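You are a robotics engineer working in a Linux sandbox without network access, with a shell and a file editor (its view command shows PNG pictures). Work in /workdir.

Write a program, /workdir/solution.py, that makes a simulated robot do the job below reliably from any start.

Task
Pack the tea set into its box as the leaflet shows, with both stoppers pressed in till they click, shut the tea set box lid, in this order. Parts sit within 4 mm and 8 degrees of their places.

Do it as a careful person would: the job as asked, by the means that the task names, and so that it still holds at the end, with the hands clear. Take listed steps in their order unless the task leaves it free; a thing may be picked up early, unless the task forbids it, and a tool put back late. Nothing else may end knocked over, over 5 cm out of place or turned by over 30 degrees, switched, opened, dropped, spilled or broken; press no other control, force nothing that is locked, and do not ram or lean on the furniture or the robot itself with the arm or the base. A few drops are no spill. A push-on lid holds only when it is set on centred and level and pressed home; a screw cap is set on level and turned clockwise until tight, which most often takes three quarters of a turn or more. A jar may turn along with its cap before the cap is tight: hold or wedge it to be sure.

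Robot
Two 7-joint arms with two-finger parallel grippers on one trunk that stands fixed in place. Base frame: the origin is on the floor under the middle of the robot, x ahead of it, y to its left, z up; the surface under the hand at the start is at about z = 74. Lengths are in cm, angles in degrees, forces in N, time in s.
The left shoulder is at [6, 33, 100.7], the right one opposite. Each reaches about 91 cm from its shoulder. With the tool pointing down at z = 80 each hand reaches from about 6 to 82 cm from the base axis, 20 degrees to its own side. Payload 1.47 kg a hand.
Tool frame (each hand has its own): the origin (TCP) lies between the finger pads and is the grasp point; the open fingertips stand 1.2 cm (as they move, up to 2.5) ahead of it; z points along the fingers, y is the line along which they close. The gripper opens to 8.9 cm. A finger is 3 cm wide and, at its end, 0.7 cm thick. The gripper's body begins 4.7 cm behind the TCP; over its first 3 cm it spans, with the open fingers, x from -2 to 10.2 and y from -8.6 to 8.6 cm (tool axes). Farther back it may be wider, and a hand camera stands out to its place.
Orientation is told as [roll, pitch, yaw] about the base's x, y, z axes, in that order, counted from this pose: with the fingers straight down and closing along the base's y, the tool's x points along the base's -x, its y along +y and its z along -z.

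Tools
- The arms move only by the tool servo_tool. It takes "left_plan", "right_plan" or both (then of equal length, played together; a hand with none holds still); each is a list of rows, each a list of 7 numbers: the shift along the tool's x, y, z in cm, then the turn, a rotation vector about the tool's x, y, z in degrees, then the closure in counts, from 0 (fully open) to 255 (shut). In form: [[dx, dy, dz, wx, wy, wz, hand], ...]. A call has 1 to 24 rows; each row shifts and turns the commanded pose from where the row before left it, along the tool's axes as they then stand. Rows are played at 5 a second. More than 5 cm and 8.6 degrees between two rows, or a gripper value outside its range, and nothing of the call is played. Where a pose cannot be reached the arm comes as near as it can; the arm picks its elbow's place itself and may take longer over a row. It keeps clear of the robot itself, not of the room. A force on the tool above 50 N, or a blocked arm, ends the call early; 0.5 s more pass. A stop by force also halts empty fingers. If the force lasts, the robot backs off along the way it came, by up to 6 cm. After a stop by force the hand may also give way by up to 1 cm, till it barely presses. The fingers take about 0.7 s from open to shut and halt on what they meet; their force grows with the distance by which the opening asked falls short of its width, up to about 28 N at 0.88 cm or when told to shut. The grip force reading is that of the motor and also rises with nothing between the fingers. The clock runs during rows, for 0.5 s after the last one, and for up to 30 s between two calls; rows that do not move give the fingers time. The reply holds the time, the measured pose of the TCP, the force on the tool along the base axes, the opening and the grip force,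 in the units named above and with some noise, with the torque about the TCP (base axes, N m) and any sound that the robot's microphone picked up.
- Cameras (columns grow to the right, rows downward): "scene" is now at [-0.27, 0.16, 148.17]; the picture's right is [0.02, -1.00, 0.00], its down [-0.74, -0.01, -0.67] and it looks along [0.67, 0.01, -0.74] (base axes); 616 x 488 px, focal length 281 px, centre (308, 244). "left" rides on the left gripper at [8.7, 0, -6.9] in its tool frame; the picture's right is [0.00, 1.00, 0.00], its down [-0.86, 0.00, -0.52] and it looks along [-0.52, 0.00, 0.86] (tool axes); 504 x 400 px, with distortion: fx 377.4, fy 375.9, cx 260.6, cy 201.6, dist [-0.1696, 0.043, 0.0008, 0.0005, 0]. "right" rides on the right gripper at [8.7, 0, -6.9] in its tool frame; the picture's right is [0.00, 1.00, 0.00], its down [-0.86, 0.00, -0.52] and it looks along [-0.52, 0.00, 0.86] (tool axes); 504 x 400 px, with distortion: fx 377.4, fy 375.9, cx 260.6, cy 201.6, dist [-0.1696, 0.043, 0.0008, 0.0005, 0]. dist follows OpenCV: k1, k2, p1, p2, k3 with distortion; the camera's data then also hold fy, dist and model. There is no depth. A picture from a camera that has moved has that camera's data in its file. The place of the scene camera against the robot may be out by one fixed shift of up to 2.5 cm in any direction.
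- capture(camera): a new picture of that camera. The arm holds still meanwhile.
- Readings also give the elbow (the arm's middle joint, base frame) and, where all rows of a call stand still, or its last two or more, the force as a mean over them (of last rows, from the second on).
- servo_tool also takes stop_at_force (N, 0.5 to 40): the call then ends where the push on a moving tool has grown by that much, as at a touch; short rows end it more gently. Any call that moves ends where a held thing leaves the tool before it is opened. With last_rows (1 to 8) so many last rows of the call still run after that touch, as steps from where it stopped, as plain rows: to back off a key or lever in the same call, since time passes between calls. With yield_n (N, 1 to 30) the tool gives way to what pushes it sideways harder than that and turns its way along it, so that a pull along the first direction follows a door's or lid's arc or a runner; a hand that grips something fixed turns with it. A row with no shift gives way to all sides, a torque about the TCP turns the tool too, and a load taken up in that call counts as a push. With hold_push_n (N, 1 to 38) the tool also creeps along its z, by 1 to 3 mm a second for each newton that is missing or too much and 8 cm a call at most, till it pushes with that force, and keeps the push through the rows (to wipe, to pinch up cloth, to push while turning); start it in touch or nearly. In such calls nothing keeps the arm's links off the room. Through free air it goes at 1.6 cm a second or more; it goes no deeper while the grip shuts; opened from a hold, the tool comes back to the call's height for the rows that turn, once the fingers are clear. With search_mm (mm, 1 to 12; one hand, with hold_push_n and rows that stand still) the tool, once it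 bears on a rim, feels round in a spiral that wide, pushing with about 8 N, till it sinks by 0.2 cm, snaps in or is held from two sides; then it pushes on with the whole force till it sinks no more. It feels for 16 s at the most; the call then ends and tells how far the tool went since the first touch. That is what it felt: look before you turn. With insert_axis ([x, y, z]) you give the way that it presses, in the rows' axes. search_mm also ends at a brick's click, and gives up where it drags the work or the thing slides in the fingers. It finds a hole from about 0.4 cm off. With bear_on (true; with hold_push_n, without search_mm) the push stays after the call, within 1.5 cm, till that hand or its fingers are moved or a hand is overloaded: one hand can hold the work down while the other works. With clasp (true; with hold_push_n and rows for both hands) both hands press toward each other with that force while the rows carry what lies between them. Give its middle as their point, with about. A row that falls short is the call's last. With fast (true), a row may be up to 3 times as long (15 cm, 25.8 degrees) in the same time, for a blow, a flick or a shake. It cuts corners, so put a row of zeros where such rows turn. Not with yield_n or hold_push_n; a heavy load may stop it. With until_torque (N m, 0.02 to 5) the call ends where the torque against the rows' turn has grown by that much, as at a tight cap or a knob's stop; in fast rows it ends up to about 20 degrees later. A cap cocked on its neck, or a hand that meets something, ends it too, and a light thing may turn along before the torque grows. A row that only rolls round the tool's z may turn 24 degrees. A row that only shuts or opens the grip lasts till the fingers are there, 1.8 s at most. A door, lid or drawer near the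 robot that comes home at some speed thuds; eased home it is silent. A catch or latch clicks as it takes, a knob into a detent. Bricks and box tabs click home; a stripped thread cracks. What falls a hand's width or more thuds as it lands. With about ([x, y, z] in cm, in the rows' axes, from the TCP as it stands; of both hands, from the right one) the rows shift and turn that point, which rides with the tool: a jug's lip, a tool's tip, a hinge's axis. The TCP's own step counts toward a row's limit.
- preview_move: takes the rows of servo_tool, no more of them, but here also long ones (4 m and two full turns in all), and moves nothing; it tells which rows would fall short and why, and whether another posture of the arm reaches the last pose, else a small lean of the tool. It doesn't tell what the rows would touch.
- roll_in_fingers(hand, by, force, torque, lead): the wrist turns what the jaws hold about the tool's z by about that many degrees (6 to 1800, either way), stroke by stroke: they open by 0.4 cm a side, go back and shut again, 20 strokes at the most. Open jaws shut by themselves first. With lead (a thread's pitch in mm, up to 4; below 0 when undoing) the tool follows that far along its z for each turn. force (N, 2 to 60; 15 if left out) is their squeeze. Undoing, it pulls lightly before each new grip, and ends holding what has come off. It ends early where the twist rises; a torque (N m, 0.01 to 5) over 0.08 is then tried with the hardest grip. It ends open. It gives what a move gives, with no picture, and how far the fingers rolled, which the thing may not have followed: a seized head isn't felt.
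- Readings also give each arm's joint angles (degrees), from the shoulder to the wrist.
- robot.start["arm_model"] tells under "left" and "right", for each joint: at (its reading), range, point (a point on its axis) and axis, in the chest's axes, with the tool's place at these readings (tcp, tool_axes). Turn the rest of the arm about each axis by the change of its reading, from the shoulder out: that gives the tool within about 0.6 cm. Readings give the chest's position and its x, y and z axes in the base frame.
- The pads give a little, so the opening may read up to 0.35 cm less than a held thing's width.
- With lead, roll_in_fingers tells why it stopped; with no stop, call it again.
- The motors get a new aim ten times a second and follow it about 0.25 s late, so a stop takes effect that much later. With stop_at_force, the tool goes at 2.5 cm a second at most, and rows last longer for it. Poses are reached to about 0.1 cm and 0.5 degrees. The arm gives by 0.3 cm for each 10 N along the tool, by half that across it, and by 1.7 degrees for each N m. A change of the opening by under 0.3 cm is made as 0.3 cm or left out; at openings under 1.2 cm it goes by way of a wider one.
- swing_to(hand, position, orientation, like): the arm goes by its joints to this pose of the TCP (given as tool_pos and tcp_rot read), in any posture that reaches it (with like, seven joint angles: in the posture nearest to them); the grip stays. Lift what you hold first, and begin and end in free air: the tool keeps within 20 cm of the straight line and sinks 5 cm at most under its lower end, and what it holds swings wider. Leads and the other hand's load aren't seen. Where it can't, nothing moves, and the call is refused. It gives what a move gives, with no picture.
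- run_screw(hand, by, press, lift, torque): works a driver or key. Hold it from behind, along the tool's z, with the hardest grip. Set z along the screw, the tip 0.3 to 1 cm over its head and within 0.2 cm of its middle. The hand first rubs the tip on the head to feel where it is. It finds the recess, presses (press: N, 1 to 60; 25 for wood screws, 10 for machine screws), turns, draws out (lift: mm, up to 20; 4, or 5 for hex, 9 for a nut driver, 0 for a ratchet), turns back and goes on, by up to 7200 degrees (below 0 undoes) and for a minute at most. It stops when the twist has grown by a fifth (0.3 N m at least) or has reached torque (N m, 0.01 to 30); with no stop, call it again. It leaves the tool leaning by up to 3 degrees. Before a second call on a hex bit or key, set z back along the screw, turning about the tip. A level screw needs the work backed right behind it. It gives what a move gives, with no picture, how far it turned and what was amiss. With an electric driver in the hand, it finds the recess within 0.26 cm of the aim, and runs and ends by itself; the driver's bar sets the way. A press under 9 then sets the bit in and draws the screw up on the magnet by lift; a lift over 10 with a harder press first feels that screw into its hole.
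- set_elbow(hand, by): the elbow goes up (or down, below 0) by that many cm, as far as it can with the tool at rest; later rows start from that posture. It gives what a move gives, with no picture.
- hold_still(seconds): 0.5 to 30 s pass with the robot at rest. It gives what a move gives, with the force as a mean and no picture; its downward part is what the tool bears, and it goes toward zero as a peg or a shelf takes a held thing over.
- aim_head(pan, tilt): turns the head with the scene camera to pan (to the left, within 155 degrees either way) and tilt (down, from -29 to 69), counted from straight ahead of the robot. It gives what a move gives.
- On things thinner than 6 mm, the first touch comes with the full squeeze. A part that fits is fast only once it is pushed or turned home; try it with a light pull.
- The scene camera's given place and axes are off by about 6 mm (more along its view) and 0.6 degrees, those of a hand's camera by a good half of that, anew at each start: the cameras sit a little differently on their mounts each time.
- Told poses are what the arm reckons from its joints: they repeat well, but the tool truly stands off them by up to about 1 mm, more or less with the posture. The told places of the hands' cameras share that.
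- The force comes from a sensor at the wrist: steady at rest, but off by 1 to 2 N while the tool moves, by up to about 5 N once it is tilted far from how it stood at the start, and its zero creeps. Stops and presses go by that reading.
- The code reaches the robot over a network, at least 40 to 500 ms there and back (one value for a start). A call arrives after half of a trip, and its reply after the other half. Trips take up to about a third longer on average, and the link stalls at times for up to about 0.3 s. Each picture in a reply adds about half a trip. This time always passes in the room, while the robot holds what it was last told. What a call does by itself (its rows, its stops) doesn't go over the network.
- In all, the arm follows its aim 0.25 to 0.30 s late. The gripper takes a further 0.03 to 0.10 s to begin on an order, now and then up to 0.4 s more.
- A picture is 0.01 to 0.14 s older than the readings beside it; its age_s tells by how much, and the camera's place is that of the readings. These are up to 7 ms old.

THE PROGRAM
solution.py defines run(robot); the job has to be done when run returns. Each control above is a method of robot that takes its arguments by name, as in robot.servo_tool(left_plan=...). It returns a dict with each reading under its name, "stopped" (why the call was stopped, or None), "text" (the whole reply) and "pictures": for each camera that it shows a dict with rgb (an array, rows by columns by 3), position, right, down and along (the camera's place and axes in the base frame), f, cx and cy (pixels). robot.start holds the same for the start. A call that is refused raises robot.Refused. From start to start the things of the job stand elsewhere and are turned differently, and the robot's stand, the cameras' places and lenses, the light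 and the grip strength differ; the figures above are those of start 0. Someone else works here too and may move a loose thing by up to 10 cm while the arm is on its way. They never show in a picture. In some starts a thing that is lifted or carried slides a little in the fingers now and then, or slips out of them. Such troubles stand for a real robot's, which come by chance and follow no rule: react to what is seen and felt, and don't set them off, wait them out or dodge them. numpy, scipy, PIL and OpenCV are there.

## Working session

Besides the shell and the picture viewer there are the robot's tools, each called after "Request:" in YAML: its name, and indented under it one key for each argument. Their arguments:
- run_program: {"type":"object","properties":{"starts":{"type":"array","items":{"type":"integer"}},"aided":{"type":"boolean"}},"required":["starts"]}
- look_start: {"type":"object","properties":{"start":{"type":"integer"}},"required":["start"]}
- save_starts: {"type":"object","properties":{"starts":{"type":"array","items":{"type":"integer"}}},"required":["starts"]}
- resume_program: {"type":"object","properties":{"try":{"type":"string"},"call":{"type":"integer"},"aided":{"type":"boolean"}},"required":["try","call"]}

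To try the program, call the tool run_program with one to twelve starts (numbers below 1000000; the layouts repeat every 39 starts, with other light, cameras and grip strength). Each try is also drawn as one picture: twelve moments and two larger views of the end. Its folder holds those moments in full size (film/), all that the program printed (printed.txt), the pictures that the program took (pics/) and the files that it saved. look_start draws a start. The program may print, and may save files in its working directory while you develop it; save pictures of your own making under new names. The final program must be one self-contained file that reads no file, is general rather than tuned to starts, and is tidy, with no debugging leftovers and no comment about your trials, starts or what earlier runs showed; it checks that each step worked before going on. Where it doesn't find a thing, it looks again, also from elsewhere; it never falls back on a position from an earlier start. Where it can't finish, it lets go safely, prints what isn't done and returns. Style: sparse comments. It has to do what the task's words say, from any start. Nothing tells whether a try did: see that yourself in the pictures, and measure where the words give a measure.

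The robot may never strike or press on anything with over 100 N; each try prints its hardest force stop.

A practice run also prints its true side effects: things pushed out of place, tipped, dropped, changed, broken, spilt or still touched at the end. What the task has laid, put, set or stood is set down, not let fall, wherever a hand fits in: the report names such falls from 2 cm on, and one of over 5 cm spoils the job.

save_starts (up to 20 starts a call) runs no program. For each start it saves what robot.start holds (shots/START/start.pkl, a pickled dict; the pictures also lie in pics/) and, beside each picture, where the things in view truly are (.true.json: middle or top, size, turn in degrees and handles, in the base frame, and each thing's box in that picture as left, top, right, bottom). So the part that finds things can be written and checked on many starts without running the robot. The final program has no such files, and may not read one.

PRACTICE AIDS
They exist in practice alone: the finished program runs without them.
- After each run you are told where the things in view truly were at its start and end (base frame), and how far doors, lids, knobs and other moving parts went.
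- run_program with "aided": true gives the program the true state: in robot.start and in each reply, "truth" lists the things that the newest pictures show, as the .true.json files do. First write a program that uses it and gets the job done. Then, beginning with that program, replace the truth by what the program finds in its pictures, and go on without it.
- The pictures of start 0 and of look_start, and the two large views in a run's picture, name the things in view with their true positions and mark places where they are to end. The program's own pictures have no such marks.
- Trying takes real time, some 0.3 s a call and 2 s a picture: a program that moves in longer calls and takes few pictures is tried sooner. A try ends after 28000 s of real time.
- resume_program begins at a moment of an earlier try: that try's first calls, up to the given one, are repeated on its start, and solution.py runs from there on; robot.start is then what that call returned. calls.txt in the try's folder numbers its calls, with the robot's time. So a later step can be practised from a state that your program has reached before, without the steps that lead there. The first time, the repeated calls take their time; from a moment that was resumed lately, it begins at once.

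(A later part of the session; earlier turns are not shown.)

```bash
cd /workdir; cat dev/build.sh; cat src/a_models.py
```

```text
#!/bin/sh
cd /workdir; cat src/*.py > solution.py; [ "$1" = final ] || cat dev/trace.py >> solution.py; python3 -c "import ast;ast.parse(open('solution.py').read())"
"""Pack the tea set into its box as the leaflet shows, then shut the lid.

Units are cm, degrees and N. A tool state is (x, y, z, heading, tilt): the TCP, the compass
direction of the hand's camera side, and how far the fingers swing up toward that side.
"""
import copy
import itertools
from collections import Counter
from contextlib import contextmanager, suppress
from dataclasses import dataclass, field, replace

import cv2
import numpy as np
from scipy import ndimage
from scipy.optimize import minimize
from scipy.sparse.csgraph import dijkstra
from scipy.spatial.transform import Rotation

TABLE, TABLE_DEPTH = 74.0, 70.0
EDGE_DOUBT = 2.5                # by how much the head may misjudge an edge of the table
UP = np.array([0.0, 0.0, 1.0])
DOWN = np.diag([-1.0, 1.0, -1.0])
SIDES = {'left': 1, 'right': -1}
OPEN, HOVER = 8.88, 4.0
SQUEEZE, LEEWAY = 1.0, 1.2      # by how much the fingers shut past a part's width, and open beyond it


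class Mishap(Exception):
    """A step did not work out."""


# ---------------------------------------------------------------- geometry

def sin(a):
    return np.sin(np.radians(a))


def cos(a):
    return np.cos(np.radians(a))


def wrap(a, period=360):
    return (a + period / 2) % period - period / 2


def bearing(v):
    return np.degrees(np.arctan2(v[..., 1], v[..., 0]))


def norm(v):
    return np.linalg.norm(v, axis=-1)


def grid(*axes):
    return np.stack(np.meshgrid(*axes, indexing='ij'), -1).reshape(-1, len(axes)).astype(float)


def frame(position=(0, 0, 0), turn=(0, 0, 0)):
    """4x4 transform from a position and a rotation vector, or a turn about z."""
    T = np.eye(4)
    T[:3, 3] = position
    T[:3, :3] = cv2.Rodrigues(np.radians(UP * turn if np.isscalar(turn) else np.array(turn, float)))[0]
    return T


def apply(T, points):
    return np.asarray(points, float) @ np.swapaxes(T[..., :3, :3], -1, -2) + (
        T[:3, 3] if T.ndim == 2 else T[:, None, :3, 3])


def inverse(T):
    return np.linalg.inv(T)


def twist(T):
    return np.r_[T[:3, 3], Rotation.from_matrix(T[:3, :3]).as_rotvec(degrees=True)]


def yaw_of(T):
    return float(bearing(T[:2, 0]))


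def lean_of(T):
    return float(np.degrees(np.arccos(np.clip(T[2, 2], -1, 1))))


def tool_frame(state):
    state = np.asarray(state, float)
    ch, sh, ct, st = cos(state[..., 3]), sin(state[..., 3]), cos(state[..., 4]), sin(state[..., 4])
    T = np.zeros(state.shape[:-1] + (4, 4))
    T[..., :3, 0] = np.stack([ch * ct, sh * ct, st], -1)
    T[..., :3, 1] = np.stack([sh, -ch, 0 * sh], -1)
    T[..., :3, 2] = np.stack([ch * st, sh * st, -ct], -1)
    T[..., :3, 3] = state[..., :3]
    T[..., 3, 3] = 1
    return T


def shifted(state, by):
    out = np.array(state, float)
    out[..., :3] += by
    return out


def backed_off(state, distance):
    return shifted(state, -distance * tool_frame(state)[..., :3, 2])


def between(a, b, step, turn):
    """States after a up to b, no farther apart than step and turn."""
    d = np.subtract(b, a)
    n = int(np.ceil(max(norm(d[:3]) / step, norm(d[3:]) / turn, 1e-6)))
    return a + np.arange(1, n + 1)[:, None] / n * d


def circle(r, z, n=32, centre=(0, 0)):
    a = np.arange(n) * 360 / n
    return np.c_[centre[0] + r * cos(a), centre[1] + r * sin(a), np.full(n, z)]


def outline(corners, step=None, closed=True):
    """Edge samples (point, tangent) along a polygon whose inside lies to its left."""
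    corners = np.array(corners, float)
    if step is None:
        tangent = np.roll(corners, -1, 0) - np.roll(corners, 1, 0) if closed else np.gradient(corners, axis=0)
        return np.stack([corners, tangent / norm(tangent)[:, None]], 1)
    ends = zip(corners, np.roll(corners, -1, 0) if closed else corners[1:])
    return np.array([(a + (b - a) * (i + 0.5) / n, (b - a) / norm(b - a)) for a, b in ends
                     for n in [int(np.ceil(norm(b - a) / step))] for i in range(n)])


def rectangle(x0, x1, y0, y1, z):
    return np.array([(x0, y0, z), (x1, y0, z), (x1, y1, z), (x0, y1, z)], float)


def cuboid(T, x, y, z):
    """A convex solid as six planes (normal, offset)."""
    normals = np.r_[T[:3, :3].T, -T[:3, :3].T]
    return np.c_[normals, normals @ T[:3, 3] + [x[1], y[1], z[1], -x[0], -y[0], -z[0]]]


# ---------------------------------------------------------------- the things

# Ranges of hue, saturation and brightness (in logs of the channels' ratios), counted from the table's.
ANY = (-999, 999)
GLARE, MIRRORED_BOX = (ANY, (0, 0.13), (0.15, 9)), ((110, 190), (0.1, 0.7), (-1.3, -0.45))
COLOURS = {
    'celadon': [((0, 56), (0.1, 0.4), ANY)],
    'orange': [((124, 152), (0.42, 1.4), ANY)],
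    'clay': [((143, 167), (0.14, 0.45), (-1.3, -0.1))],
    'bamboo': [((110, 128), (0.33, 0.78), ANY)],
    'white': [((70, 140), (0.035, 0.17), (-0.25, 9)), GLARE],
    'black': [(ANY, (0, 0.13), (-9, -0.25)), MIRRORED_BOX],
    'gloss': [(ANY, (0, 0.3), (-1.25, -0.3)), MIRRORED_BOX],
    'glare': [GLARE],
    'mesh': [(ANY, (0, 0.11), (-0.5, 9))],
    'leaf': [((50, 115), (0.15, 0.7), ANY), GLARE],
    'shade': [(ANY, ANY, (-9, -0.2))],
    'hollow': [(ANY, (0, 0.15), (-9, -0.85))],
}
NO_EDGES = np.zeros((0, 2, 3))


@dataclass(eq=False)
class Kind:
    name: str
    colour: str
    profile: list               # (radius, height) from the foot up
    width: float                # between the pads
    tips: float                 # height of the fingertips over the foot
    contact: float              # height at which the pads bear
    heart: tuple                # (radius, height, colour) of a telling patch on top
    rings: list = ()            # (radius, height) of edges inside the silhouette
    marks: np.ndarray = None    # edges that show how it is turned
    period: int = 0             # turn after which it looks the same, 0 if round
    askew: dict = None          # the cost of each allowed heading of the grip against its x axis
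    lobes: list = ()            # (x, radius, foot, top) of what stands out from the body
    cloud: np.ndarray = None
    tubes: list = ()

    def __post_init__(self):
        self.r, self.z = np.array(self.profile, float).T
        self.radius, self.height = self.r.max(), self.z.max()
        self.askew = self.askew or dict.fromkeys(range(0, 360, 15), 0)
        self.round, self.belly = self.cloud is None, self.z[self.r == self.radius].max()
        self.body = np.vstack([circle(r, z, 56) for r, z in self.profile]) if self.round else self.cloud
        # The upright walls of the black glaze mirror the table, so only what lies above them shows.
        self.cloud = self.body[self.body[:, 2] >= self.belly * (self.colour == 'black')]
        self.patch = ('hollow', self.height) if self.heart[2] == 'hollow' else (self.colour, self.cloud[:, 2].mean())
        self.inner = np.concatenate([NO_EDGES] + [outline(circle(r, z)) for r, z in self.rings])
        self.marks = NO_EDGES if self.marks is None else self.marks
        self.columns = np.array([(0, self.radius, 0, self.height), *self.lobes])
        self.hull = np.vstack([circle(r, z, 8, (x, 0)) for x, r, *ends in self.columns for z in ends] + [(0, 0, 0)])
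        self.extent = np.abs(self.hull[:, 0]).max()


def pot_tubes():
    """Middle line and radius of the handle and of the spout."""
    a = np.linspace(60, 275, 24)
    handle = np.c_[-4.1 + 1.23 * cos(a), 0 * a, 2.88 + 1.32 * sin(a), 0 * a + 0.42]
    return [handle, np.linspace((3.45, 0, 3.75, 0.78), (3.95, 0, 4.45, 0.36), 5)]


def pitcher_marks():
    """The outer and the inner edge of the rim, with the lip."""
    a = np.arange(-180, 180, 4)
    ring, (outer, inner) = np.c_[-cos(a), -sin(a)], np.exp(-(a[:, None] / [[[17.7]], [[15.5]]])**2)
    return np.r_[outline(np.c_[ring * (2.62 + 0.49 * outer), 0 * a + 5.12]),
                 outline(np.c_[ring * (2.25 + 0.72 * inner), 5.06 + 0.39 * inner][::-1])]


def pet_marks():
    corners = [(1.42, 0, 2.7), (0.8, 0.46, 2.75), (0.54, 0.54, 2.75), (0.46, 0.8, 2.75)]
    return outline(np.vstack([apply(frame(turn=a), corners) for a in range(0, 360, 90)]), 0.3)


def caddy(colour):
    return Kind(f'{colour} caddy', colour, [(2.0, 0), (2.67, 0.67), (2.77, 1.0), (2.77, 3.3), (2.73, 3.56),
                                            (2.0, 4.5), (2.0, 5.0)], 5.45, 2.7, 3.1,
                (1.3, 5.0, 'hollow' if colour == 'black' else 'shade'), [(1.66, 5.0)])


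def stopper(colour):
    return Kind(f'{colour} stopper', colour, [(1.3, 0), (1.55, 0.8), (2.05, 0.82), (2.05, 1.97), (1.98, 2.05),
                                              (1.0, 2.2)], 4.05, 1.05, 1.7,
                (1.0, 2.2, 'gloss' if colour == 'black' else 'glare'))


SIDEWAYS = {a + b: 1.2 * (abs(b) > 30) for a in (0, 180) for b in (-45, -30, 0, 30, 45)}
POT = Kind('pot', 'celadon', [(1.9, 0), (2.95, 0.57), (3.53, 1.59), (3.65, 2.5), (3.45, 3.33), (3.06, 4.0),
                              (2.14, 4.76)], 7.2, 1.5, 2.55, (1.3, 4.54, 'shade'), [(1.7, 4.54)],
           outline(circle(0.21, 4.55, 10, (4.04, 0))), 360, SIDEWAYS, [(-4.75, 1.0, 1.2, 4.6), (3.4, 1.0, 2.0, 4.8)],
           tubes=pot_tubes())
PITCHER = Kind('pitcher', 'celadon', [(2.04, 0), (2.86, 0.97), (2.91, 1.25), (2.91, 2.53), (2.5, 4.2), (2.61, 5.1),
                                      (2.5, 5.25)], 5.2, 4.2, 4.9, (1.5, 5.07, 'shade'), [(2.25, 5.07)],
               pitcher_marks(), 360, SIDEWAYS)
STRAINER = Kind('strainer', 'celadon', [(1.62, 0), (1.98, 0.95), (2.91, 1.14), (2.97, 2.3), (2.8, 2.43)],
                5.9, 1.2, 2.0, (0.9, 0.94, 'mesh'), [(1.67, 0.94)])
POT_LID = Kind('pot lid', 'celadon', [(1.45, 0), (1.6, 0.65), (2.01, 0.78), (2.02, 0.9), (1.7, 1.2), (0.4, 1.5),
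                                      (0.56, 2.15), (0.38, 2.6), (0.1, 2.74)], 1.15, 1.6, 2.15, (1.4, 1.3, 'celadon'), (),
               outline(circle(0.16, 1.33, 8, (1.02, 0))), 360)
CUP = Kind('cup', 'celadon', [(1.3, 0), (2.05, 0.67), (2.26, 1.15), (2.38, 2.4), (2.55, 2.8), (2.45, 2.94)],
           5.05, 1.95, 2.7, (1.0, 1.5, 'celadon'))
PET = Kind('tea pet', 'orange', [(1.36, 0), (1.84, 0.35), (2.0, 0.6), (2.03, 1.3), (1.95, 1.95), (1.83, 2.19),
                                 (1.1, 2.44)], 4.0, 1.32, 1.6, (0.55, 2.75, 'leaf'), (), pet_marks(), 90)
REST = Kind('lid rest', 'clay', [(1.57, 0), (1.66, 0.3), (1.68, 0.6), (1.4, 1.6), (1.58, 2.48), (1.52, 2.58)],
            3.1, 1.4, 2.3, (0.7, 2.6, 'clay'))
SCOOP = Kind('scoop', 'bamboo', [(1.5, 0), (1.5, 1.5)], 3.0, 0.65, 1.25, (0.8, 0.5, 'bamboo'),
             period=180, askew={0: 0, 180: 0}, lobes=[(x, 1.7, 0, 1.5) for x in (-4.4, -2.2, 2.2, 4.4)],
             cloud=np.array([(x, 1.5 * cos(a), 1.5 - 1.5 * sin(a)) for x in (-5.5, 5.5) for a in range(0, 181, 15)]))
WHITE_CADDY, BLACK_CADDY = caddy('white'), caddy('black')
STOPPERS = WHITE_STOPPER, BLACK_STOPPER = stopper('white'), stopper('black')
# Leans at which a part that has fallen may come to rest, besides upright and upside down.
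SIDE_RESTS = {WHITE_CADDY: [90], BLACK_CADDY: [90], PITCHER: [96], REST: [92], PET: [98], POT_LID: [134],
              WHITE_STOPPER: [47, 90], BLACK_STOPPER: [47, 90]}
FAINT = {BLACK_CADDY: 1.35, BLACK_STOPPER: 1.12, POT: 1.15}    # makes up for edges that hardly show

# The box: origin on the table under its middle, y toward the hinge.
HALF_X, HALF_Y, RIM, FOAM = 18.2, 11.2, 3.7, 3.38
LID_DEPTH, LID_WALL, LID_OPEN = 4.5, 0.45, 108
LEAFLET = np.array([(-21, -9.65, 0), (21, -9.65, 0), (21, 5.7, 26.5), (-21, 5.7, 26.5)])     # its printed face


@dataclass(eq=False)
class Seat:
    kind: Kind
    at: tuple                   # of the part's foot, in the box or on its host
    radius: float = 0           # of the pocket
    host: Kind = None


SEATS = [Seat(WHITE_CADDY, (13.7, 6, 0.8), 2.865), Seat(BLACK_CADDY, (-13.7, 6, 0.8), 2.865),
         Seat(PITCHER, (6.1, 6, 0.8), 3.03), Seat(POT, (-3, 6, 0.8), 3.785),
         Seat(WHITE_STOPPER, (0, 0, 4.2), host=WHITE_CADDY), Seat(BLACK_STOPPER, (0, 0, 4.2), host=BLACK_CADDY),
         Seat(STRAINER, (0, 0, 4.2), host=PITCHER), Seat(POT_LID, (0, 0, 3.85), host=POT),
         Seat(REST, (12, -0.9, 2.2), 1.82), Seat(SCOOP, (0.5, -1.3, 2.8)), Seat(PET, (-12, -0.9, 2.2), 2.16),
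         *[Seat(CUP, (5.85 * (i - 2.5), -7.1, 1.9), 2.48) for i in range(6)]]
KINDS = list(dict.fromkeys(seat.kind for seat in SEATS))


def host_seat(seat):
    return next(other for other in SEATS if other.kind is seat.host)


def box_edges():
    pockets = np.concatenate([outline(circle(s.radius, FOAM, 40, s.at)) for s in SEATS if s.radius])
    slot = (np.abs(pockets[:, 0, 0] + 3) < 4) & (np.abs(pockets[:, 0, 1] - 6) < 1.5)
    return np.r_[pockets[~slot], outline(rectangle(-5.14, 6.14, -2.94, 0.34, FOAM), 0.4),
                 outline([(-6.9, 7.05, FOAM), (-9.1, 7.05, FOAM), (-9.1, 4.95, FOAM), (-6.9, 4.95, FOAM)], 0.4, False)]


BOX_EDGES = box_edges()
WALL_EDGES = outline(rectangle(0.4 - HALF_X, HALF_X - 0.4, 0.4 - HALF_Y, HALF_Y - 0.4, FOAM)[::-1], 1.0)
LID_EDGES = np.concatenate([outline([(-HALF_X, 2 * HALF_Y, z), (HALF_X, 2 * HALF_Y, z)], 0.6, False) for z in (0, LID_DEPTH)])


def lid_frame(box, angle):
    """Origin on the hinge, y away from it along the lid, z out through the lid's top."""
    return box @ frame((0, HALF_Y, RIM), (-angle, 0, 0)) @ frame(turn=180)


@dataclass
class Handle:
    """A place at which the lid can be pinched, along its hinge."""
    point: tuple
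    width: float
    places: tuple               # where across the pad the point may lie
    follows: bool               # whether the hand should turn with the lid, or let it pivot in the fingers

    @property
    def gape(self):
        return self.width + 1.6


TAB = Handle((0, 23.55, 0.3), 3.2, (-1.2, -0.95, -0.5, 0, 0.5, 0.95), False)
LID_SIDES = [Handle((x * (HALF_X - LID_WALL / 2), y, 0.9), LID_WALL, (0,), True) for x in (1, -1) for y in (9, 12, 15, 19)]


@dataclass(eq=False)
class Part:
    kind: Kind
    pose: np.ndarray
    votes: dict = field(default_factory=dict)
    trust: float = 0            # how sure it is that it stands there
    weight: float = 0           # how well its place was seen
    turn_weight: float = 0      # how well its turn was seen
    seat: Seat = None

    @property
    def sure(self):
        return self.trust > 0.5 or self.seat is not None

    @property
    def turn_seen(self):
        return self.turn_weight > 2.7 or not len(self.kind.marks)

    @property
    def at(self):
        return self.pose[:3, 3]

    @property
    def toppled(self):
        return lean_of(self.pose) > 12

    @property
    def width(self):
        return 2 * self.kind.radius if self.toppled else self.kind.width

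    @property
    def gape(self):
        return min(self.width + LEEWAY, OPEN)

    def crowded_from(self, place):
        return norm(place - self.at) < self.kind.extent + 9

    def turn_to(self, yaw, weight):
        """Take in a sighting of its turn: one that agrees is averaged in, a clearer one replaces it."""
        turn = wrap(yaw - yaw_of(self.pose), self.kind.period)
        if abs(turn) < 8 and weight > 0:
            turn *= weight**2 / (weight**2 + self.turn_weight**2)
        elif weight <= self.turn_weight:
            return
        self.pose, self.turn_weight = self.pose @ frame(turn=turn), max(weight, self.turn_weight)

    def columns(self):
        """The room that it takes up, as upright cylinders (middle of the top, radius)."""
        if not self.toppled:
            return [(apply(self.pose, (x, 0, top)), r) for x, r, _, top in self.kind.columns]
        points = apply(self.pose, self.kind.body)
        top = np.r_[points[:, :2].mean(0), points[:, 2].max()]
        return [(top, norm((points - top)[:, :2]).max())]
```

```bash
cd /workdir; cat src/b_arm.py
```

```text
# ---------------------------------------------------------------- the arms

CAMERA = np.array([[0, -0.856, -0.517, 8.7], [1, 0, 0, 0], [0, -0.517, 0.856, -6.9], [0, 0, 0, 1]])


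def tip_ahead(opening):
    return float(np.interp(opening, [0, 1.88, 3.68, 5.4, 7.2, OPEN], [2.45, 2.52, 2.45, 2.21, 1.8, 1.21]))


def finger_balls(opening):
    """Balls (x, y, z, radius) that fill both fingers, in the tool frame."""
    y, tip = opening / 2, tip_ahead(opening)
    elbow = np.array([np.interp(opening, [0, 3.7, OPEN], [4.0, 5.6, 7.4]), tip - 7.6])
    knuckle = np.array([y + 1.2, tip - 4.7])
    balls = [(x, y + 0.35, tip - h, 0.38) for x in (-1.25, 0, 1.25) for h in (0.35, 1.3, 2.4, 3.6)]
    balls += [(x, y + 0.85, tip - h, 0.42) for x in (-0.5, 0.5) for h in (1.25, 2.2, 3.2)]
    balls += [(x, *knuckle, 1.0) for x in (-0.6, 0.6)]
    balls += [(0, *(knuckle + elbow) / 2, 1.5), (0, *elbow, 1.7)]
    return np.r_[balls, np.multiply(balls, [1, -1, 1, 1])]


BODY_BALLS = np.array([(0.2, y, -7.2, 3.1) for y in (-2.6, 0, 2.6)] +
                      [(0, y, z, 4.0) for y in (-1.4, 1.4) for z in (-10.5, -13.5)] +
                      [(0, 0, z, 4.9) for z in (-17, -21, -25)] +
                      [(-4.6, 0, -9.3, 2.4), (-4.6, 0, -11.2, 2.4), (9.2, 0, -8.5, 2.5), (6.3, 0, -10.5, 1.6)])
# (joint, place along the axis of the joint before it, place along its own axis, radius)
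LINK_BALLS = np.array([(2, 0, 8, 6), (2, 0, 18, 6), (3, 0, -5.5, 6.3), (3, 0, 4, 6.3)] +
                      [(5, d, 0, 5.4) for d in (-34, -28, -22.5, -17.5)] +
                      [(5, -13.5, 4, 3.6), (5, -9.5, 6.5, 3.6), (5, -5, 7, 3.6), (5, 0, 6.5, 4.2), (5, 0, 2.5, 4.4),
                       (5, 0, -1, 4.6)])


class Chain:
    """Kinematics of one arm, solved for the posture with the elbow up."""

    def __init__(self, start, side):
        model = start['arm_model'][side]
        chest = frame(start['chest position'])
        chest[:3, :3] = np.transpose(start['chest axes'])
        self.rest, self.range = np.radians(model['at']), np.radians(model['range'])
        self.points = apply(chest, model['point'])
        self.axes = np.array(model['axis']) @ chest[:3, :3].T
        self.axes /= norm(self.axes)[:, None]
        self.cross = np.array([np.cross(np.eye(3), a) for a in self.axes])
        self.tcp = apply(chest, model['tcp'])
        self.tool = Rotation.from_matrix(chest[:3, :3] @ np.transpose(model['tool_axes'])).as_matrix()
        self.shoulder, self.mirror = self.points[0], SIDES[side]

    def forward(self, q):
        turn = (q - self.rest)[..., None, None]
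        steps = np.eye(3) + np.sin(turn) * self.cross + (1 - np.cos(turn)) * (self.cross @ self.cross)
        R, t = np.tile(np.eye(3), (len(q), 1, 1)), np.zeros((len(q), 3))
        points, axes = np.empty((2, len(q), 7, 3))
        for i in range(7):
            points[:, i], axes[:, i] = R @ self.points[i] + t, R @ self.axes[i]
            R = R @ steps[:, i]
            t = points[:, i] - R @ self.points[i]
        return R @ self.tcp + t, R @ self.tool, points, axes

    def azimuth(self, states):
        wrist = backed_off(states, 24.7)[..., :3] - self.shoulder
        return np.degrees(np.arctan2(wrist[..., 1], np.maximum(wrist[..., 0], 3)))

    def unwound(self, states):
        """The same states, with the heading that the last joint can reach without a full turn."""
        states, azimuth = np.array(states, float), self.azimuth(states)
        states[..., 3] = azimuth + wrap(states[..., 3] - azimuth)
        return states

    def guess(self, states, T):
        upper, fore, offset = 29.77, 35.12, 7.6
        azimuth = self.azimuth(states)
        wrist = T[:, :3, 3] - 24.7 * T[:, :3, 2] - self.shoulder
        lean = np.arctan2(T[:, 0, 2] * cos(azimuth) + T[:, 1, 2] * sin(azimuth), -T[:, 2, 2])
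        out, up = norm(wrist[:, :2]) - offset * np.cos(lean), wrist[:, 2] - offset * np.sin(lean)
        d = np.clip(np.hypot(out, up), 14, 64)
        q = np.zeros((len(T), 7))
        q[:, 0] = np.radians(azimuth) * self.axes[0, 2]
        q[:, 1] = np.arctan2(out, up) - np.arccos((upper**2 + d**2 - fore**2) / (2 * upper * d)) - 0.177
        q[:, 3] = np.pi + 0.4 - np.arccos((upper**2 + fore**2 - d**2) / (2 * upper * fore))
        q[:, 5] = np.pi - lean - q[:, 1] - q[:, 3]
        q[:, 6] = np.radians(azimuth - states[:, 3]) * np.sign(self.axes[6] @ self.tool[:, 2])
        return q

    def solve(self, states):
        """Joint angles for the states, and whether each is well within the arm's range."""
        T = tool_frame(states)
        return self.refine(self.guess(states, T), T)

    def refine(self, q, T):
        for _ in range(10):
            tcp, R, points, axes = self.forward(q)
            error = np.c_[(T[:, :3, 3] - tcp) / 30,
                          Rotation.from_matrix(T[:, :3, :3] @ R.transpose(0, 2, 1)).as_rotvec()]
            if np.abs(error).max() < 1e-3:
                break
            J = np.concatenate([np.cross(axes, tcp[:, None] - points) / 30, axes], 2)
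            J[:, 2] = 0
            step = np.linalg.solve(J @ J.transpose(0, 2, 1) + 5e-4 * np.eye(7), J @ error[..., None])[..., 0]
            q = q + step * np.minimum(1, 0.5 / (np.abs(step).max(1, keepdims=True) + 1e-9))
        inside = (q > self.range[:, 0] + 0.12) & (q < self.range[:, 1] - 0.12)
        return q, (norm(error) < 0.005) & inside.all(1) & (q[:, 3] > 0.62) & (q[:, 5] > 0.2)

    def balls(self, q):
        """Balls that fill the links."""
        _, _, points, axes = self.forward(q)
        joint = LINK_BALLS[:, 0].astype(int)
        along, aside, radii = LINK_BALLS[:, 1:].T * [[-self.mirror], [self.mirror], [1]]
        return points[:, joint] + along[:, None] * axes[:, joint - 1] + aside[:, None] * axes[:, joint], radii

    def sweep(self, a, b, count=0):
        """Joint angles and tool poses on a swing from one (joints, pose) to another."""
        count = count or 2 + int(norm((b[0] - a[0]) * [70, 70, 50, 55, 30, 30, 14]) / 1.5)
        share = np.linspace(0, 1, count)[:, None]
        q = a[0] + share * (b[0] - a[0])
        tcp, R = self.forward(q)[:2]
        poses = np.tile(np.eye(4), (count, 1, 1))
        poses[:, :3, :3] = R
        poses[:, :3, 3] = tcp + (1 - share) * (a[1][:3, 3] - tcp[0]) + share * (b[1][:3, 3] - tcp[-1])
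        return q, poses

    def legs(self, a, b):
        """Postures up to b that divide a swing so that the tool hardly sways, or None if one is out of reach."""
        q, poses = self.sweep(a, b, 5)
        up = np.linspace(a[1][2, :3], b[1][2, :3], 5)
        sway = np.degrees(np.cross(up / norm(up)[:, None], poses[:, 2, :3]))
        if norm(sway).max() < 4 or np.abs(b[0] - a[0]).max() < 0.2:
            return [b]
        middle = poses[2] @ frame(turn=sway[2])
        (joints,), (reached,) = self.refine(q[2:3], middle[None])
        reached &= np.abs(joints - q[2]).max() < 0.6 * np.abs(b[0] - a[0]).max()
        first = reached and self.legs(a, (joints, middle))
        second = first and self.legs((joints, middle), b)
        return first + second if second else None


class Arm:
    def __init__(self, robot, side):
        self.robot, self.side, self.reading = robot, side, robot.start
        self.chain = Chain(robot.start, side)
        self.home = np.array([28, 48 * SIDES[side], 112, 10 * SIDES[side], 10.0])
        self.aimed, self.opening, self.load, self.trail = self.pose, OPEN, None, []
        self.sounds, self.bumped = '', False
        self.eye, self.balance, self.wide_view = np.zeros(6), np.zeros(2), None

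    def read(self, name):
        return np.array(self.reading[f'{self.side}_{name}'], float)

    @property
    def pose(self):
        T = frame(self.read('tool_pos'))
        T[:3, :3] = Rotation.from_euler('xyz', self.read('tcp_rot'), degrees=True).as_matrix() @ DOWN
        return T

    @property
    def state(self):
        T = self.pose
        return self.chain.unwound([*T[:3, 3], bearing(T[:2, 1]) + 90, np.degrees(np.arctan2(T[2, 0], -T[2, 2]))])

    @property
    def posture(self):
        return np.radians(self.read('joint angles')), self.pose

    def wrench(self, about):
        """The force on the tool, and its torque about a point in N cm."""
        force = self.read('wrist_force')
        return np.array([force, 100 * self.read('moment') + np.cross(self.pose[:3, 3] - about, force)])

    def posture_at(self, state):
        return self.chain.solve(state[None])[0][0], tool_frame(state)

    def balls(self, posture):
        """The room that the arm takes up."""
        links, radii = self.chain.balls(posture[0][None])
        hand = np.r_[BODY_BALLS, [(0, y, -2, 4) for y in (-2.5, 2.5)]]
        return np.r_[np.c_[links[0], radii + 1.5], np.c_[apply(posture[1], hand[:, :3]), hand[:, 3] + 1.5],
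                     [(*self.chain.shoulder, 13)]]

    def take_in(self, reply):
        self.reading = reply
        self.sounds += ''.join(line for line in reply['text'].splitlines() if line.startswith('heard'))
        return reply['stopped']

    def heard(self, sound):
        """Whether this sound has come since the last asking."""
        sounds, self.sounds = self.sounds, ''
        return sound in sounds

    def swing(self, posture, halvings=3):
        """Move by the joints or, after a bump, gently in rows. Gives the reason if the move was stopped."""
        joints, T = posture
        steps = list(zip(*self.chain.sweep(self.posture, posture)))
        self.trail.append(self.state)
        if self.bumped or not halvings:
            stopped = self.follow([pose for _, pose in steps[1:]] + [T], stop_at_force=12)
        else:
            try:
                stopped = self.take_in(self.robot.swing_to(
                    hand=self.side, position=T[:3, 3].tolist(), like=np.degrees(joints).tolist(),
                    orientation=Rotation.from_matrix(T[:3, :3] @ DOWN).as_euler('xyz', degrees=True).tolist()))
            except self.robot.Refused:
                return self.swing(steps[len(steps) // 2], halvings - 1) or self.swing(posture, halvings - 1)
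            self.aimed = self.pose if stopped else T
        self.bumped = False
        return stopped

    def back_off(self):
        """After a bump, go a little way back toward where the swing began."""
        back, self.aimed, self.bumped = (self.trail[-1] - self.state)[:3], self.pose, True
        self.follow([frame(back * share * min(1, 4 / (norm(back) + 0.01))) @ self.pose for share in (0.3, 0.6, 1)], stop_at_force=12)

    def raise_elbow(self):
        upright = self.chain.forward(self.posture_at(self.state)[0][None])[2][0, 3]
        if (sag := upright[2] - self.read('elbow')[2]) > 4:
            self.take_in(self.robot.set_elbow(hand=self.side, by=float(sag)))

    def play(self, rows, **options):
        closure = float(np.clip(255 * (1 - self.opening / OPEN), 0, 255))
        plan = [[*map(float, row), closure] for row in rows]
        if stopped := self.take_in(self.robot.servo_tool(**{f'{self.side}_plan': plan}, **options)):
            self.aimed = self.pose
        return stopped

    def follow(self, poses, **options):
        """Move through the poses. Gives the reason if the move was stopped."""
        for first in range(0, len(poses), 23):
            rows = []
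            for goal in poses[first:first + 23]:
                row = twist(inverse(self.aimed) @ goal)
                rows.append(row / max(1, norm(row[:3]) / 4.9, norm(row[3:]) / 8.5))
                self.aimed = self.aimed @ frame(rows[-1][:3], rows[-1][3:])
            if stopped := self.play(rows + [np.zeros(6)], **options):
                return stopped
            if norm(twist(inverse(self.aimed) @ self.pose) * [1, 1, 1, 0.2, 0.2, 0.2]) > 0.6:
                self.aimed = self.pose
        return None

    def line(self, goal, step=1.0, **options):
        return self.follow(tool_frame(between(self.state, self.chain.unwound(goal), step, 4)), **options)

    def align(self, goal):
        """Come to rest exactly at the goal."""
        for _ in range(2):
            if stopped := self.line(goal):
                return stopped
            if norm(twist(inverse(self.aimed) @ self.pose) * [1, 1, 1, 0.1, 0.1, 0.1]) < 0.13:
                break
            self.play(np.zeros((1, 6)))
            self.aimed = self.pose
        return None

    def grip(self, opening):
        if abs(opening - self.opening) > 0.01:
            self.opening = opening
            self.play(np.zeros((1, 6)))

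    def let_go(self):
        self.grip(min(self.opening + SQUEEZE + LEEWAY, OPEN))
        self.load = None
        self.line(shifted(self.state, UP * HOVER))

    def holds_load(self):
        return self.load is not None and self.read('opening') > self.opening + 0.3

    def lost_load(self):
        return self.load is not None and not self.holds_load()

    def look(self):
        view = View(self.robot.capture(camera=self.side)['pictures'][self.side], self.balance)
        view.mount(self.eye)
        balls = finger_balls(float(self.read('opening')))
        view.cover_balls(apply(self.pose, balls[:, :3]), balls[:, 3] + 0.15)
        return view
```

```bash
cd /workdir; cat src/f_plan.py
```

```text
# ---------------------------------------------------------------- planning

LEANS = (0, 20, 70, 90)     # at which a toppled part is let go, the first that can be reached
TILTS = np.array([0, 12, 24, 36, 48, 60, -12.0])
TRUNK = np.array([(x, y, z, 8) for x, y in ((6, 33), (6, -33), (2, 0)) for z in (78, 88, 98)], float)


def hand_balls(opening, load):
    """The hand with what it holds, and with the leeway that each of its pieces needs."""
    balls = np.r_[finger_balls(opening), BODY_BALLS]
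    balls[:, 3] += np.clip(0.12 * (-1 - balls[:, 2]), 0, 1)
    return np.r_[balls, np.c_[apply(load.pose, load.kind.hull), np.full(len(load.kind.hull), 0.05)]] if load else balls


def grip_state(kind, pose, heading, tilt):
    """Tool states at which the pads bear on the part at the height of its contact."""
    s, c = np.abs(sin(tilt)) + 1e-6, cos(tilt)
    h = np.maximum(kind.contact - kind.tips, 1.2 * s)
    x = np.minimum(h / (2 * s) - 1.5, 0) * np.sign(tilt)
    z = tip_ahead(kind.width) - np.where(h < 3 * s, h / 2, h - 1.5 * s) / c
    states = np.c_[np.zeros((len(tilt), 3)), heading, tilt]
    R = tool_frame(states)
    return shifted(states, apply(pose, (0, 0, kind.contact)) - R[:, :3, 0] * x[:, None] - R[:, :3, 2] * z[:, None])


@dataclass
class Way:
    """How one arm takes a part and where it brings it."""
    cost: float
    arm: Arm
    take: np.ndarray
    put: np.ndarray
    short: float                # how far over its place the part has to be let go


@dataclass
class LidMove:
    """How one arm leads the lid from one angle to another."""
    cost: float
    arm: Arm
    handle: Handle
    stance: np.ndarray          # heading against the box, and the handle's place across the pad
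    angles: np.ndarray
    tilts: np.ndarray
    shy: float = 0              # by how much the fingers stay back, after they touched the lid
    idle: np.ndarray = None     # the force that the free hand reads

    def state(self, box, angle):
        order = np.argsort(self.angles)
        options = np.array([[*self.stance, np.interp(angle, self.angles[order], self.tilts[order])]])
        return self.arm.chain.unwound(backed_off(lid_pinch(box, angle, self.handle, options)[0], self.shy))

    def reversed(self):
        return replace(self, angles=self.angles[::-1], tilts=self.tilts[::-1])


def pinch(point, heading, width, options):
    """States that have the point just behind the fingertips, for options (turn, place across the pad, tilt)."""
    states = np.c_[np.zeros((len(options), 3)), heading + options[:, 0], options[:, 2]]
    R = tool_frame(states)
    return shifted(states, point - R[:, :3, 0] * options[:, 1:2] - R[:, :3, 2] * (tip_ahead(width) - 0.5))


def lid_pinch(box, angle, handle, options):
    return pinch(apply(lid_frame(box, angle), handle.point), yaw_of(box), handle.width, options)


def upright_tilt(held):
    """The tool's tilt at which a part, given by its pose in the tool frame, stands upright."""
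    return np.degrees(np.arctan2(held[0, 2], -held[2, 2]))


def lazy_path(length, passable, budget):
    """A short path from node 0 to node 1, for which only so many edges are tried."""
    length, known = length + 0.8, {}
    while len(known) < budget:
        before, path = dijkstra(length, indices=0, return_predecessors=True)[1], [1]
        while path[0] > 0:
            path.insert(0, int(before[path[0]]))
        if path[0] < 0:
            break
        for i, j in itertools.pairwise(path):
            if (i, j) not in known:
                known[i, j] = passable(i, j)
            if not known[i, j]:
                for node in (i, j):
                    longer = length[node] > 0.7 * length[i, j]
                    length[node, longer] += 0.05
                    length[longer, node] += 0.05
                length[i, j] = np.inf
                break
        else:
            return path
    return None


@contextmanager
def moved(part, pose):
    was, part.pose = part.pose, pose
    try:
        yield
    finally:
        part.pose = was


class Planner:
    def __init__(self, world, arms):
        self.world, self.arms = world, arms
        self.parked = {arm: arm.balls(arm.posture_at(arm.home)) for arm in arms}
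        self.holds = {}         # the arms that hold the lid, with the room they take up
        self.setbacks = []      # (arm, state) at which something went wrong
        self.random = np.random.default_rng(0)

    def robot_balls(self, arm):
        return np.vstack([TRUNK] + [taken for other, taken in {**self.parked, **self.holds}.items() if other is not arm])

    def hand_room(self, arm, poses, opening, load, ignore=None):
        balls = hand_balls(opening, load)
        return self.world.gaps(apply(poses, balls[:, :3]), balls[:, 3], self.robot_balls(arm), ignore)

    def link_room(self, arm, joints, lenience=0):
        other_arm = self.robot_balls(arm)[len(TRUNK):] - [0, 0, 0, lenience]
        return self.world.gaps(*arm.chain.balls(joints), other_arm) - 1

    def room(self, arm, states, opening, load=None, ignore=None, least=0.0):
        """The clearance at each state, negative where it collides or is out of reach."""
        gap = self.hand_room(arm, tool_frame(states), opening, load, ignore)
        free = np.flatnonzero(gap > least)
        if len(free):
            joints, reached = arm.chain.solve(states[free])
            gap[free] = np.where(reached, np.minimum(gap[free], self.link_room(arm, joints)), -1)
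        return gap

    def route(self, arm, goal):
        """Postures from where the arm is to the goal, with a free swing from each to the next."""
        ends = np.array([arm.state, arm.chain.unwound(goal)])
        stops = [arm.posture, arm.posture_at(ends[1])]

        def clearance(joints, poses):
            return np.minimum(self.hand_room(arm, poses, arm.opening, arm.load), self.link_room(arm, joints, 2.5))

        end_poses = np.array([stop[1] for stop in stops])
        slack, margin = clearance(np.array([stop[0] for stop in stops]), end_poses) - 0.15, 1.5

        def needed(poses):
            away = norm(((poses[:, None] - end_poses) * [4, 4, 4, 1]).reshape(len(poses), 2, 16))
            return np.minimum((slack + 0.15 * away).min(1), margin)

        def clear(a, b):
            joints, poses = arm.chain.sweep(a, b)
            path = poses[:, :3, 3]
            return (norm(path - np.linspace(path[0], path[-1], len(path))).max() < 17
                    and path[:, 2].min() > min(path[0, 2], path[-1, 2]) - 4
                    and (clearance(joints, poses) > needed(poses)).all())

        def free(a, b):
            legs = arm.chain.legs(a, b)
            return legs if legs and all(map(clear, [a] + legs, legs)) else None

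        if legs := free(*stops):
            return legs
        lid = cuboid(lid_frame(self.world.box, self.world.angle), (-HALF_X - 5, HALF_X + 5), (-9, 2 * HALF_Y + 4), (0, LID_DEPTH))
        for count, shyness, margin in ((150, 0.1, 1.5), (300, 0.03, 1.5), (0, 0, 1.2), (300, 0, 0.8), (500, 0, 0.8)):
            states = np.vstack([self.waypoints(ends, count, arm.load is not None), *arm.trail[-12:] * (arm.load is None)])
            states = states[self.room(arm, states, arm.opening, arm.load) > needed(tool_frame(states))]
            nodes = stops + list(zip(arm.chain.solve(states)[0], tool_frame(states)) if len(states) else ())
            joints, places = np.array([node[0] for node in nodes]), np.r_[ends, states][:, :3]
            length = np.abs(joints[:, None] - joints).max(2) + 0.02 * norm(places[:, None] - places)
            length += 20 * ~np.array([in_sight(place, places, [lid]) for place in places])
            # A load is carried low, where a slip does least harm.
            height = np.maximum(places[:, 2] - ends[0, 2] - 1, 0) * shyness * (arm.load is not None)
            if path := lazy_path(length * (1 + height[:, None] + height), lambda i, j: free(nodes[i], nodes[j]), 300 + count):
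                return [leg for i, j in zip(path, path[1:]) for leg in arm.chain.legs(nodes[i], nodes[j])]
        raise Mishap('no free way for the hand')

    def waypoints(self, ends, count, level):
        share = self.random.random((count, 1))
        turned = np.clip(share + self.random.normal(0, 0.6, (count, 1)), 0, 1)
        nodes = ends[0] + np.c_[share, share, share, turned, turned] * (ends[1] - ends[0])
        noise = self.random.normal(size=(count, 5)) * self.random.choice([3, 8, 18], (count, 1))
        noise[:, 2] = np.abs(noise[:, 2]) * self.random.choice([0.2, 1.3], count)
        nodes += noise * [1, 1, 1, 2, 0 if level else 1]
        near = [move for end in ends for d in (1.5, 3, 5, 9, 15, 24, 34) for move in (shifted(end, UP * d), backed_off(end, d))]
        return np.r_[nodes[nodes[:, 0] > 24], near]

    def misgivings(self, arm, states):
        return 3 * sum(norm((states - state) * [1, 1, 1, 0.1, 0.15]) < 3.5 for other, state in self.setbacks if other is arm)

    def grips(self, arm, part, pose, may_drop):
        """For each heading and tilt: the tool state, its cost, and how far it has to stay above."""
        kind = part.kind
        options = grid(list(kind.askew), TILTS)
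        states = arm.chain.unwound(grip_state(kind, pose, yaw_of(pose) + options[:, 0], options[:, 1]))
        cost, short = np.repeat([*kind.askew.values()], len(TILTS)) + 0.0, np.zeros(len(states))
        for height in (HOVER, 2.5, 1.2, 0.9, 0.6, 0.3, 0):
            alive = np.flatnonzero(np.isfinite(cost) & (short == 0))
            if len(alive):
                lifted = shifted(states[alive], UP * height)
                gap = self.room(arm, lifted, part.gape, ignore=part)
                if height < 1:
                    gap = np.minimum(gap, self.hand_room(arm, tool_frame(lifted), kind.width, None, part))
                stop = (gap <= 0.08) & (height < 1) & may_drop
                short[alive[stop]] = height + 0.3
                cost[alive] += np.where(stop | (gap > 0.08), -0.25 * np.clip(gap, 0, 1.5), np.inf)
        wrist = norm(backed_off(states, 24.7)[:, :3] - arm.chain.shoulder)
        twist = np.abs(states[:, 3] - arm.chain.azimuth(states))
        cost += (0.025 * np.abs(options[:, 1]) + 2 * short + 0.08 * np.maximum(wrist - 58, 0)
                 + 0.02 * np.maximum(twist - 130, 0))
        cost += np.inf if part.toppled or self.world.overhung(kind, pose) else self.misgivings(arm, states)
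        shape = (-1, len(TILTS))
        return states.reshape(*shape, 5), cost.reshape(shape), short.reshape(shape)

    def way(self, part, target, arms):
        """The best way to bring the part to the target pose in one grip, or None."""
        kind, ways = part.kind, []
        askew = np.array(list(kind.askew))
        mismatch = np.where(wrap(askew[:, None] - askew, kind.period or 15) == 0, 0, np.inf)
        for arm in arms:
            takes, taking, shy = self.grips(arm, part, part.pose, not self.world.on_table(part.at))
            if np.isfinite(taking).any():
                puts, putting, short = self.grips(arm, part, target, kind not in STOPPERS)
                if kind is SCOOP and self.world.in_box(target[:3, 3]):
                    putting[(short > 0) | (TILTS > 24)] = np.inf
                away = np.abs(takes - arm.state)
                taking += 0.002 * away[..., 3] + 0.3 * (away[..., 3:].max(-1) > 8) + 0.4 * (norm(arm.state - arm.home) < 5)
                cost = taking[:, None] + putting + mismatch[..., None] + 0.003 * np.abs(takes[:, None, :, 3] - puts[..., 3])
                a, b, t = np.unravel_index(cost.argmin(), cost.shape)
                if np.isfinite(cost[a, b, t]):
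                    take, put = shifted(takes[a, t], UP * shy[a, t]), shifted(puts[b, t], UP * shy[a, t])
                    ways.append(Way(cost[a, b, t], arm, take, put, max(short[b, t] - shy[a, t], 0)))
        return min(ways, key=lambda way: way.cost, default=None)

    def taking_cost(self, part, arms):
        return min(self.grips(arm, part, part.pose, False)[1].min() for arm in arms)

    def staging(self, part, arms, seat, shunned=None):
        """A place on the table to which these arms can bring the part, and from which it can be packed."""
        world = self.world
        takers = [arm for arm in arms if self.taking_cost(part, [arm]) < np.inf]
        spots = [spot for spot in world.free_spots(part) if takers and not (shunned and shunned.crowded_from(spot))]
        for spot, turn in itertools.product(spots, range(0, part.kind.period or 1, 45)):
            target = frame(spot, yaw_of(world.box) + turn)
            if all(norm(state[:2] - spot[:2]) > 4 for _, state in self.setbacks) and self.way(part, target, takers):
                with self.supposing(LID_OPEN, {}), moved(part, target):
                    if self.way(part, world.seat_pose(seat), self.arms):
                        return target
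        return None

    def righting(self, part, arms):
        """The best way to set a toppled part on its foot or else to lay it within reach, or None."""
        kind, axis = part.kind, part.pose[:3, 2]
        options = grid(range(0, 360, 180 if norm(axis[:2]) > 0.15 else 30), (-0.9, 0, 0.9), np.arange(-42, 70, 6))
        grips = pinch(apply(part.pose, UP * kind.belly), bearing(axis), part.width, options)
        places = np.array([(*spot, heading) for spot in self.world.free_spots(part) for heading in range(0, 360, 30)])

        def costs(arm, states, slack):
            gap = np.minimum(*(self.room(arm, shifted(states, UP * h), part.gape, ignore=part) for h in (slack, HOVER)))
            return np.where(gap > 0.1, self.misgivings(arm, states) - np.minimum(gap, 1), np.inf)

        for lean in LEANS if len(places) and part.toppled else ():
            ways = []
            for arm in arms:
                takes = arm.chain.unwound(grips)
                for take, taking in zip(takes, costs(arm, takes, 0) + np.abs(options[:, 1]) + 0.02 * np.abs(takes[:, 4] - 12)):
                    held = inverse(tool_frame(take)) @ part.pose
                    tilt = upright_tilt(held) - np.copysign(lean, upright_tilt(held))
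                    if taking < np.inf and -44 < tilt < 70 and taking < 1 + min((way.cost for way in ways), default=9):
                        puts = np.c_[0 * places[:, :3], places[:, 3], np.full(len(places), tilt)]
                        poses = tool_frame(puts) @ held
                        body = apply(poses, kind.body[::4])
                        puts = arm.chain.unwound(shifted(puts, places[:, :3] - np.c_[body.mean(1)[:, :2], body[..., 2].min(1)]))
                        outward = (poses[:, :2, 2] * (places[:, :2] - arm.chain.shoulder[:2])).sum(1)
                        cost = (taking + costs(arm, puts, 0.6) + 0.02 * abs(tilt - 12) + 0.05 * outward
                                + norm((puts - take)[:, :4] * [0.04, 0.04, 0, 0.008]) + np.linspace(0, 1.5, len(places)))
                        ways += [Way(cost.min(), arm, take, puts[cost.argmin()], 0)] * bool(cost.min() < np.inf)
            if ways:
                return min(ways, key=lambda way: way.cost)
        return None

    def towing(self, part, arms):
        """For a scoop that lies across the reach: an arm, and the states in which its shut fingers tow it.

        They hook one end round, or, where they cannot get behind it, stroke it nearer by its top.
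        """
        def unhindered(poses):
            middle = apply(poses, grid(np.linspace(-4.5, 4.5, 5), [0], [2.5]))
            return poses[np.minimum.accumulate(self.world.gaps(middle, np.full(5, 1.2), TRUNK, part)) > 0]

        if part.kind is not SCOOP or self.world.overhung(SCOOP, part.pose):
            return None
        options = []
        for end, arm in itertools.product((1, -1), arms):
            far = np.sign(part.pose[:3, 1] @ (part.at - arm.chain.shoulder))
            poses, costs = unhindered(np.array([part.pose @ frame((-5 * end, 0, 0), -far * end * a) @ frame((5 * end, 0, 0))
                                                for a in range(0, 56, 5)])), []
            for pose in poses:
                with moved(part, pose):
                    costs.append(min(self.taking_cost(part, [arm]), 5))
            paths = [(np.mean(costs[last - 2:last + 2]) + 0.1 * last, apply(poses[:last + 1], [(4 * end, 2 * far, 1.5)])[:, 0], 1.15)
                     for last in range(3, len(poses)) if costs[last] < 5]
            if len(unhindered(part.pose[None] @ frame((0, -2.2 * far, 0)))):
                paths.append((9, apply(part.pose, [(4 * end, (0.8 - d) * far, 1.5) for d in range(5)]), 0.7))
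            for cost, path, dip in paths:
                if (states := self.towing_states(part, arm, path, dip)) is not None:
                    options.append((cost + self.misgivings(arm, states[1]), arm, states))
        return min(options, key=lambda option: option[0])[1:] if options else None

    def towing_states(self, part, arm, path, dip):
        """States that lower the near face of the shut fingers onto the path and lead it along, or None."""
        tilts, path = np.arange(14, 53, 2), np.r_[path[:1] + UP * HOVER, path]
        face = np.c_[0 * tilts - 1.5, 0 * tilts, tip_ahead(0) - dip / cos(tilts)]
        for swivel in (0, 20, -20, 40, -40):
            states = np.c_[np.zeros((len(tilts), 3)), 0 * tilts + bearing(part.at - arm.chain.shoulder) + swivel, tilts]
            states = np.array([shifted(states, point - apply(tool_frame(states), face[:, None])[:, 0]) for point in path])
            free = self.room(arm, states.reshape(-1, 5), 0, ignore=part).reshape(len(path), -1) > 0.1
            choice = np.where(free, np.abs(tilts - 34), np.inf).argmin(1)
            if free.any(1).all() and np.abs(np.diff(tilts[choice])).max() < 7:
                return states[np.arange(len(path)), choice]
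        return None

    @contextmanager
    def supposing(self, angle, holds):
        before = self.world.angle, self.holds
        self.world.angle, self.holds = angle, holds
        try:
            yield
        finally:
            self.world.angle, self.holds = before

    def lid_move(self, arm, handle, start, end, holds):
        """The best way to lead the lid down by this handle, or None; at the start other arms may hold it."""
        tilts, angles = np.arange(-20, 91, 4), np.linspace(start, end, min(10, 1 + (start - end) // 4))
        options = grid((90,) if handle.follows else (90, -90), handle.places, tilts)
        change = np.abs(tilts[:, None] - tilts - 4 * handle.follows)
        history, costs = [], options[:, 1].reshape(-1, len(tilts))**4 + 15 / handle.point[1]
        for angle in angles:
            states = arm.chain.unwound(lid_pinch(self.world.box, angle, handle, options))
            with self.supposing(angle, holds if angle == start else {}):
                gap = self.room(arm, states, handle.gape)
                if angle in (start, end):
                    gap[self.room(arm, backed_off(states, HOVER), handle.gape) < 0.1] = -1
            reach = np.maximum(norm(backed_off(states, 24.7)[:, :3] - arm.chain.shoulder) - 58, 0)
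            here = 0.015 * reach + 1.5 * np.maximum(0.5 - gap, 0) + self.misgivings(arm, states)
            here = np.where(gap > 0.12, here, np.inf).reshape(costs.shape)
            total = costs[:, None, :] + np.where(change < 13, (0.02 if handle.follows else 0.003) * change**2, np.inf)
            history.append(total.argmin(2))
            costs = total.min(2) + here
            if not np.isfinite(costs).any():
                return None
        row, column = np.unravel_index(costs.argmin(), costs.shape)
        columns = [column]
        for choice in history[:0:-1]:
            columns.insert(0, choice[row, columns[0]])
        return LidMove(costs.min(), arm, handle, options[row * len(tilts), :2], angles, tilts[columns])

    def taken_up(self, move, back=0):
        """The room that the arm takes up at the end of its move."""
        state = backed_off(move.state(self.world.box, move.angles[-1]), back)
        return {move.arm: move.arm.balls(move.arm.posture_at(state))}

    def lid_moves(self, arms, end):
        """Moves after which one of these arms has the lid at this angle by its tab.

        Where the tab of the open lid is too far off, the other arm first brings it nearer by the lid's side.
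        """
        plans = [[move] for arm in arms if (move := self.lid_move(arm, TAB, LID_OPEN, end, {}))]
        for (helper, arm), side, angle in itertools.product(itertools.permutations(self.arms), LID_SIDES, (92, 84, 68, 60)):
            if arm in arms and all(len(plan) > 1 for plan in plans):
                first = self.lid_move(helper, side, LID_OPEN, angle, {})
                if second := first and self.lid_move(arm, TAB, angle, end, self.taken_up(first)):
                    with self.supposing(angle, self.taken_up(first, HOVER)):
                        second.cost -= min(self.link_room(arm, arm.chain.solve(second.state(self.world.box, angle)[None])[0])[0], 0)
                    plans.append([first, second])
        return min(plans, key=lambda plan: sum(move.cost for move in plan), default=[])

    def lowerings(self):
        """Ways to get the lid out of the way: its moves, the angle, and the arm that holds it there."""
        for arm in self.arms:
            plans = [moves for angle in (20, 45) if (moves := self.lid_moves([arm], angle))]
            if all(len(moves) > 1 for moves in plans):
                by_side = [[move] for side in LID_SIDES if (move := self.lid_move(arm, side, LID_OPEN, 68, {}))]
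                plans = sorted(by_side, key=lambda moves: moves[0].cost)[:1] + plans
            for moves in plans:
                yield moves, moves[-1].angles[-1], self.taken_up(moves[-1])
```

```bash
cd /workdir; cat > dev/lint.py <<'EOF'
import ast, re, glob, collections
src = ''.join(open(f).read() for f in sorted(glob.glob('/workdir/src/*.py')))
tree = ast.parse(src)
words = collections.Counter(re.findall(r'[A-Za-z_]\w*', src))
defs = set()
for n in ast.walk(tree):
    if isinstance(n, (ast.FunctionDef, ast.ClassDef)): defs.add(n.name)
    elif isinstance(n, (ast.Import, ast.ImportFrom)): defs |= {(a.asname or a.name) for a in n.names}
    elif isinstance(n, ast.Name) and isinstance(n.ctx, ast.Store): defs.add(n.id)
    elif isinstance(n, ast.Attribute) and isinstance(n.ctx, ast.Store): defs.add(n.attr)
    elif isinstance(n, ast.arg): defs.add(n.arg)
print('once:', sorted(d for d in defs if words[d] < 2))
loads = {n.attr for n in ast.walk(tree) if isinstance(n, ast.Attribute) and isinstance(n.ctx, ast.Load)}
print('attr never read:', sorted({n.attr for n in ast.walk(tree) if isinstance(n, ast.Attribute) and isinstance(n.ctx, ast.Store)} - loads))
for f in ast.walk(tree):
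    if isinstance(f, ast.FunctionDef):
        st = {n.id for n in ast.walk(f) if isinstance(n, ast.Name) and isinstance(n.ctx, ast.Store)} | {a.arg for a in f.args.args}
        ld = {n.id for n in ast.walk(f) if isinstance(n, ast.Name) and isinstance(n.ctx, ast.Load)}
        u = st - ld - {'_', 'self'}
        if u: print('unused in', f.name, u)
import builtins
glob_names = defs | set(dir(builtins)) | {n.name for n in ast.walk(tree) if isinstance(n, ast.ExceptHandler)}
print('undefined:', {n.id for n in ast.walk(tree) if isinstance(n, ast.Name) and n.id not in glob_names})
L = src.splitlines()
print(len(L), 'lines; >120:', sum(len(l) > 120 for l in L), 'max', max(map(len, L)), 'comments', sum('#' in l for l in L))
for i, l in enumerate(L):
    if len(l) > 120: print(i + 1, len(l))
EOF
python3 dev/lint.py | tr '\n' ';'
```

```text
once: ['__post_init__'];attr never read: [];undefined: set();2587 lines; >120: 35 max 133 comments 62;240 122;294 126;316 123;583 133;947 121;962 126;1038 131;1223 121;1321 125;1331 126;1350 122;1391 123;1554 121;1601 130;1603 122;1611 126;1622 128;1626 125;1664 123;1665 124;1703 127;1710 128;1713 121;1733 124;1738 133;1753 122;1806 124;1811 132;1988 122;2126 133;2370 131;2457 127;2473 126;2557 126;2577 126;
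```

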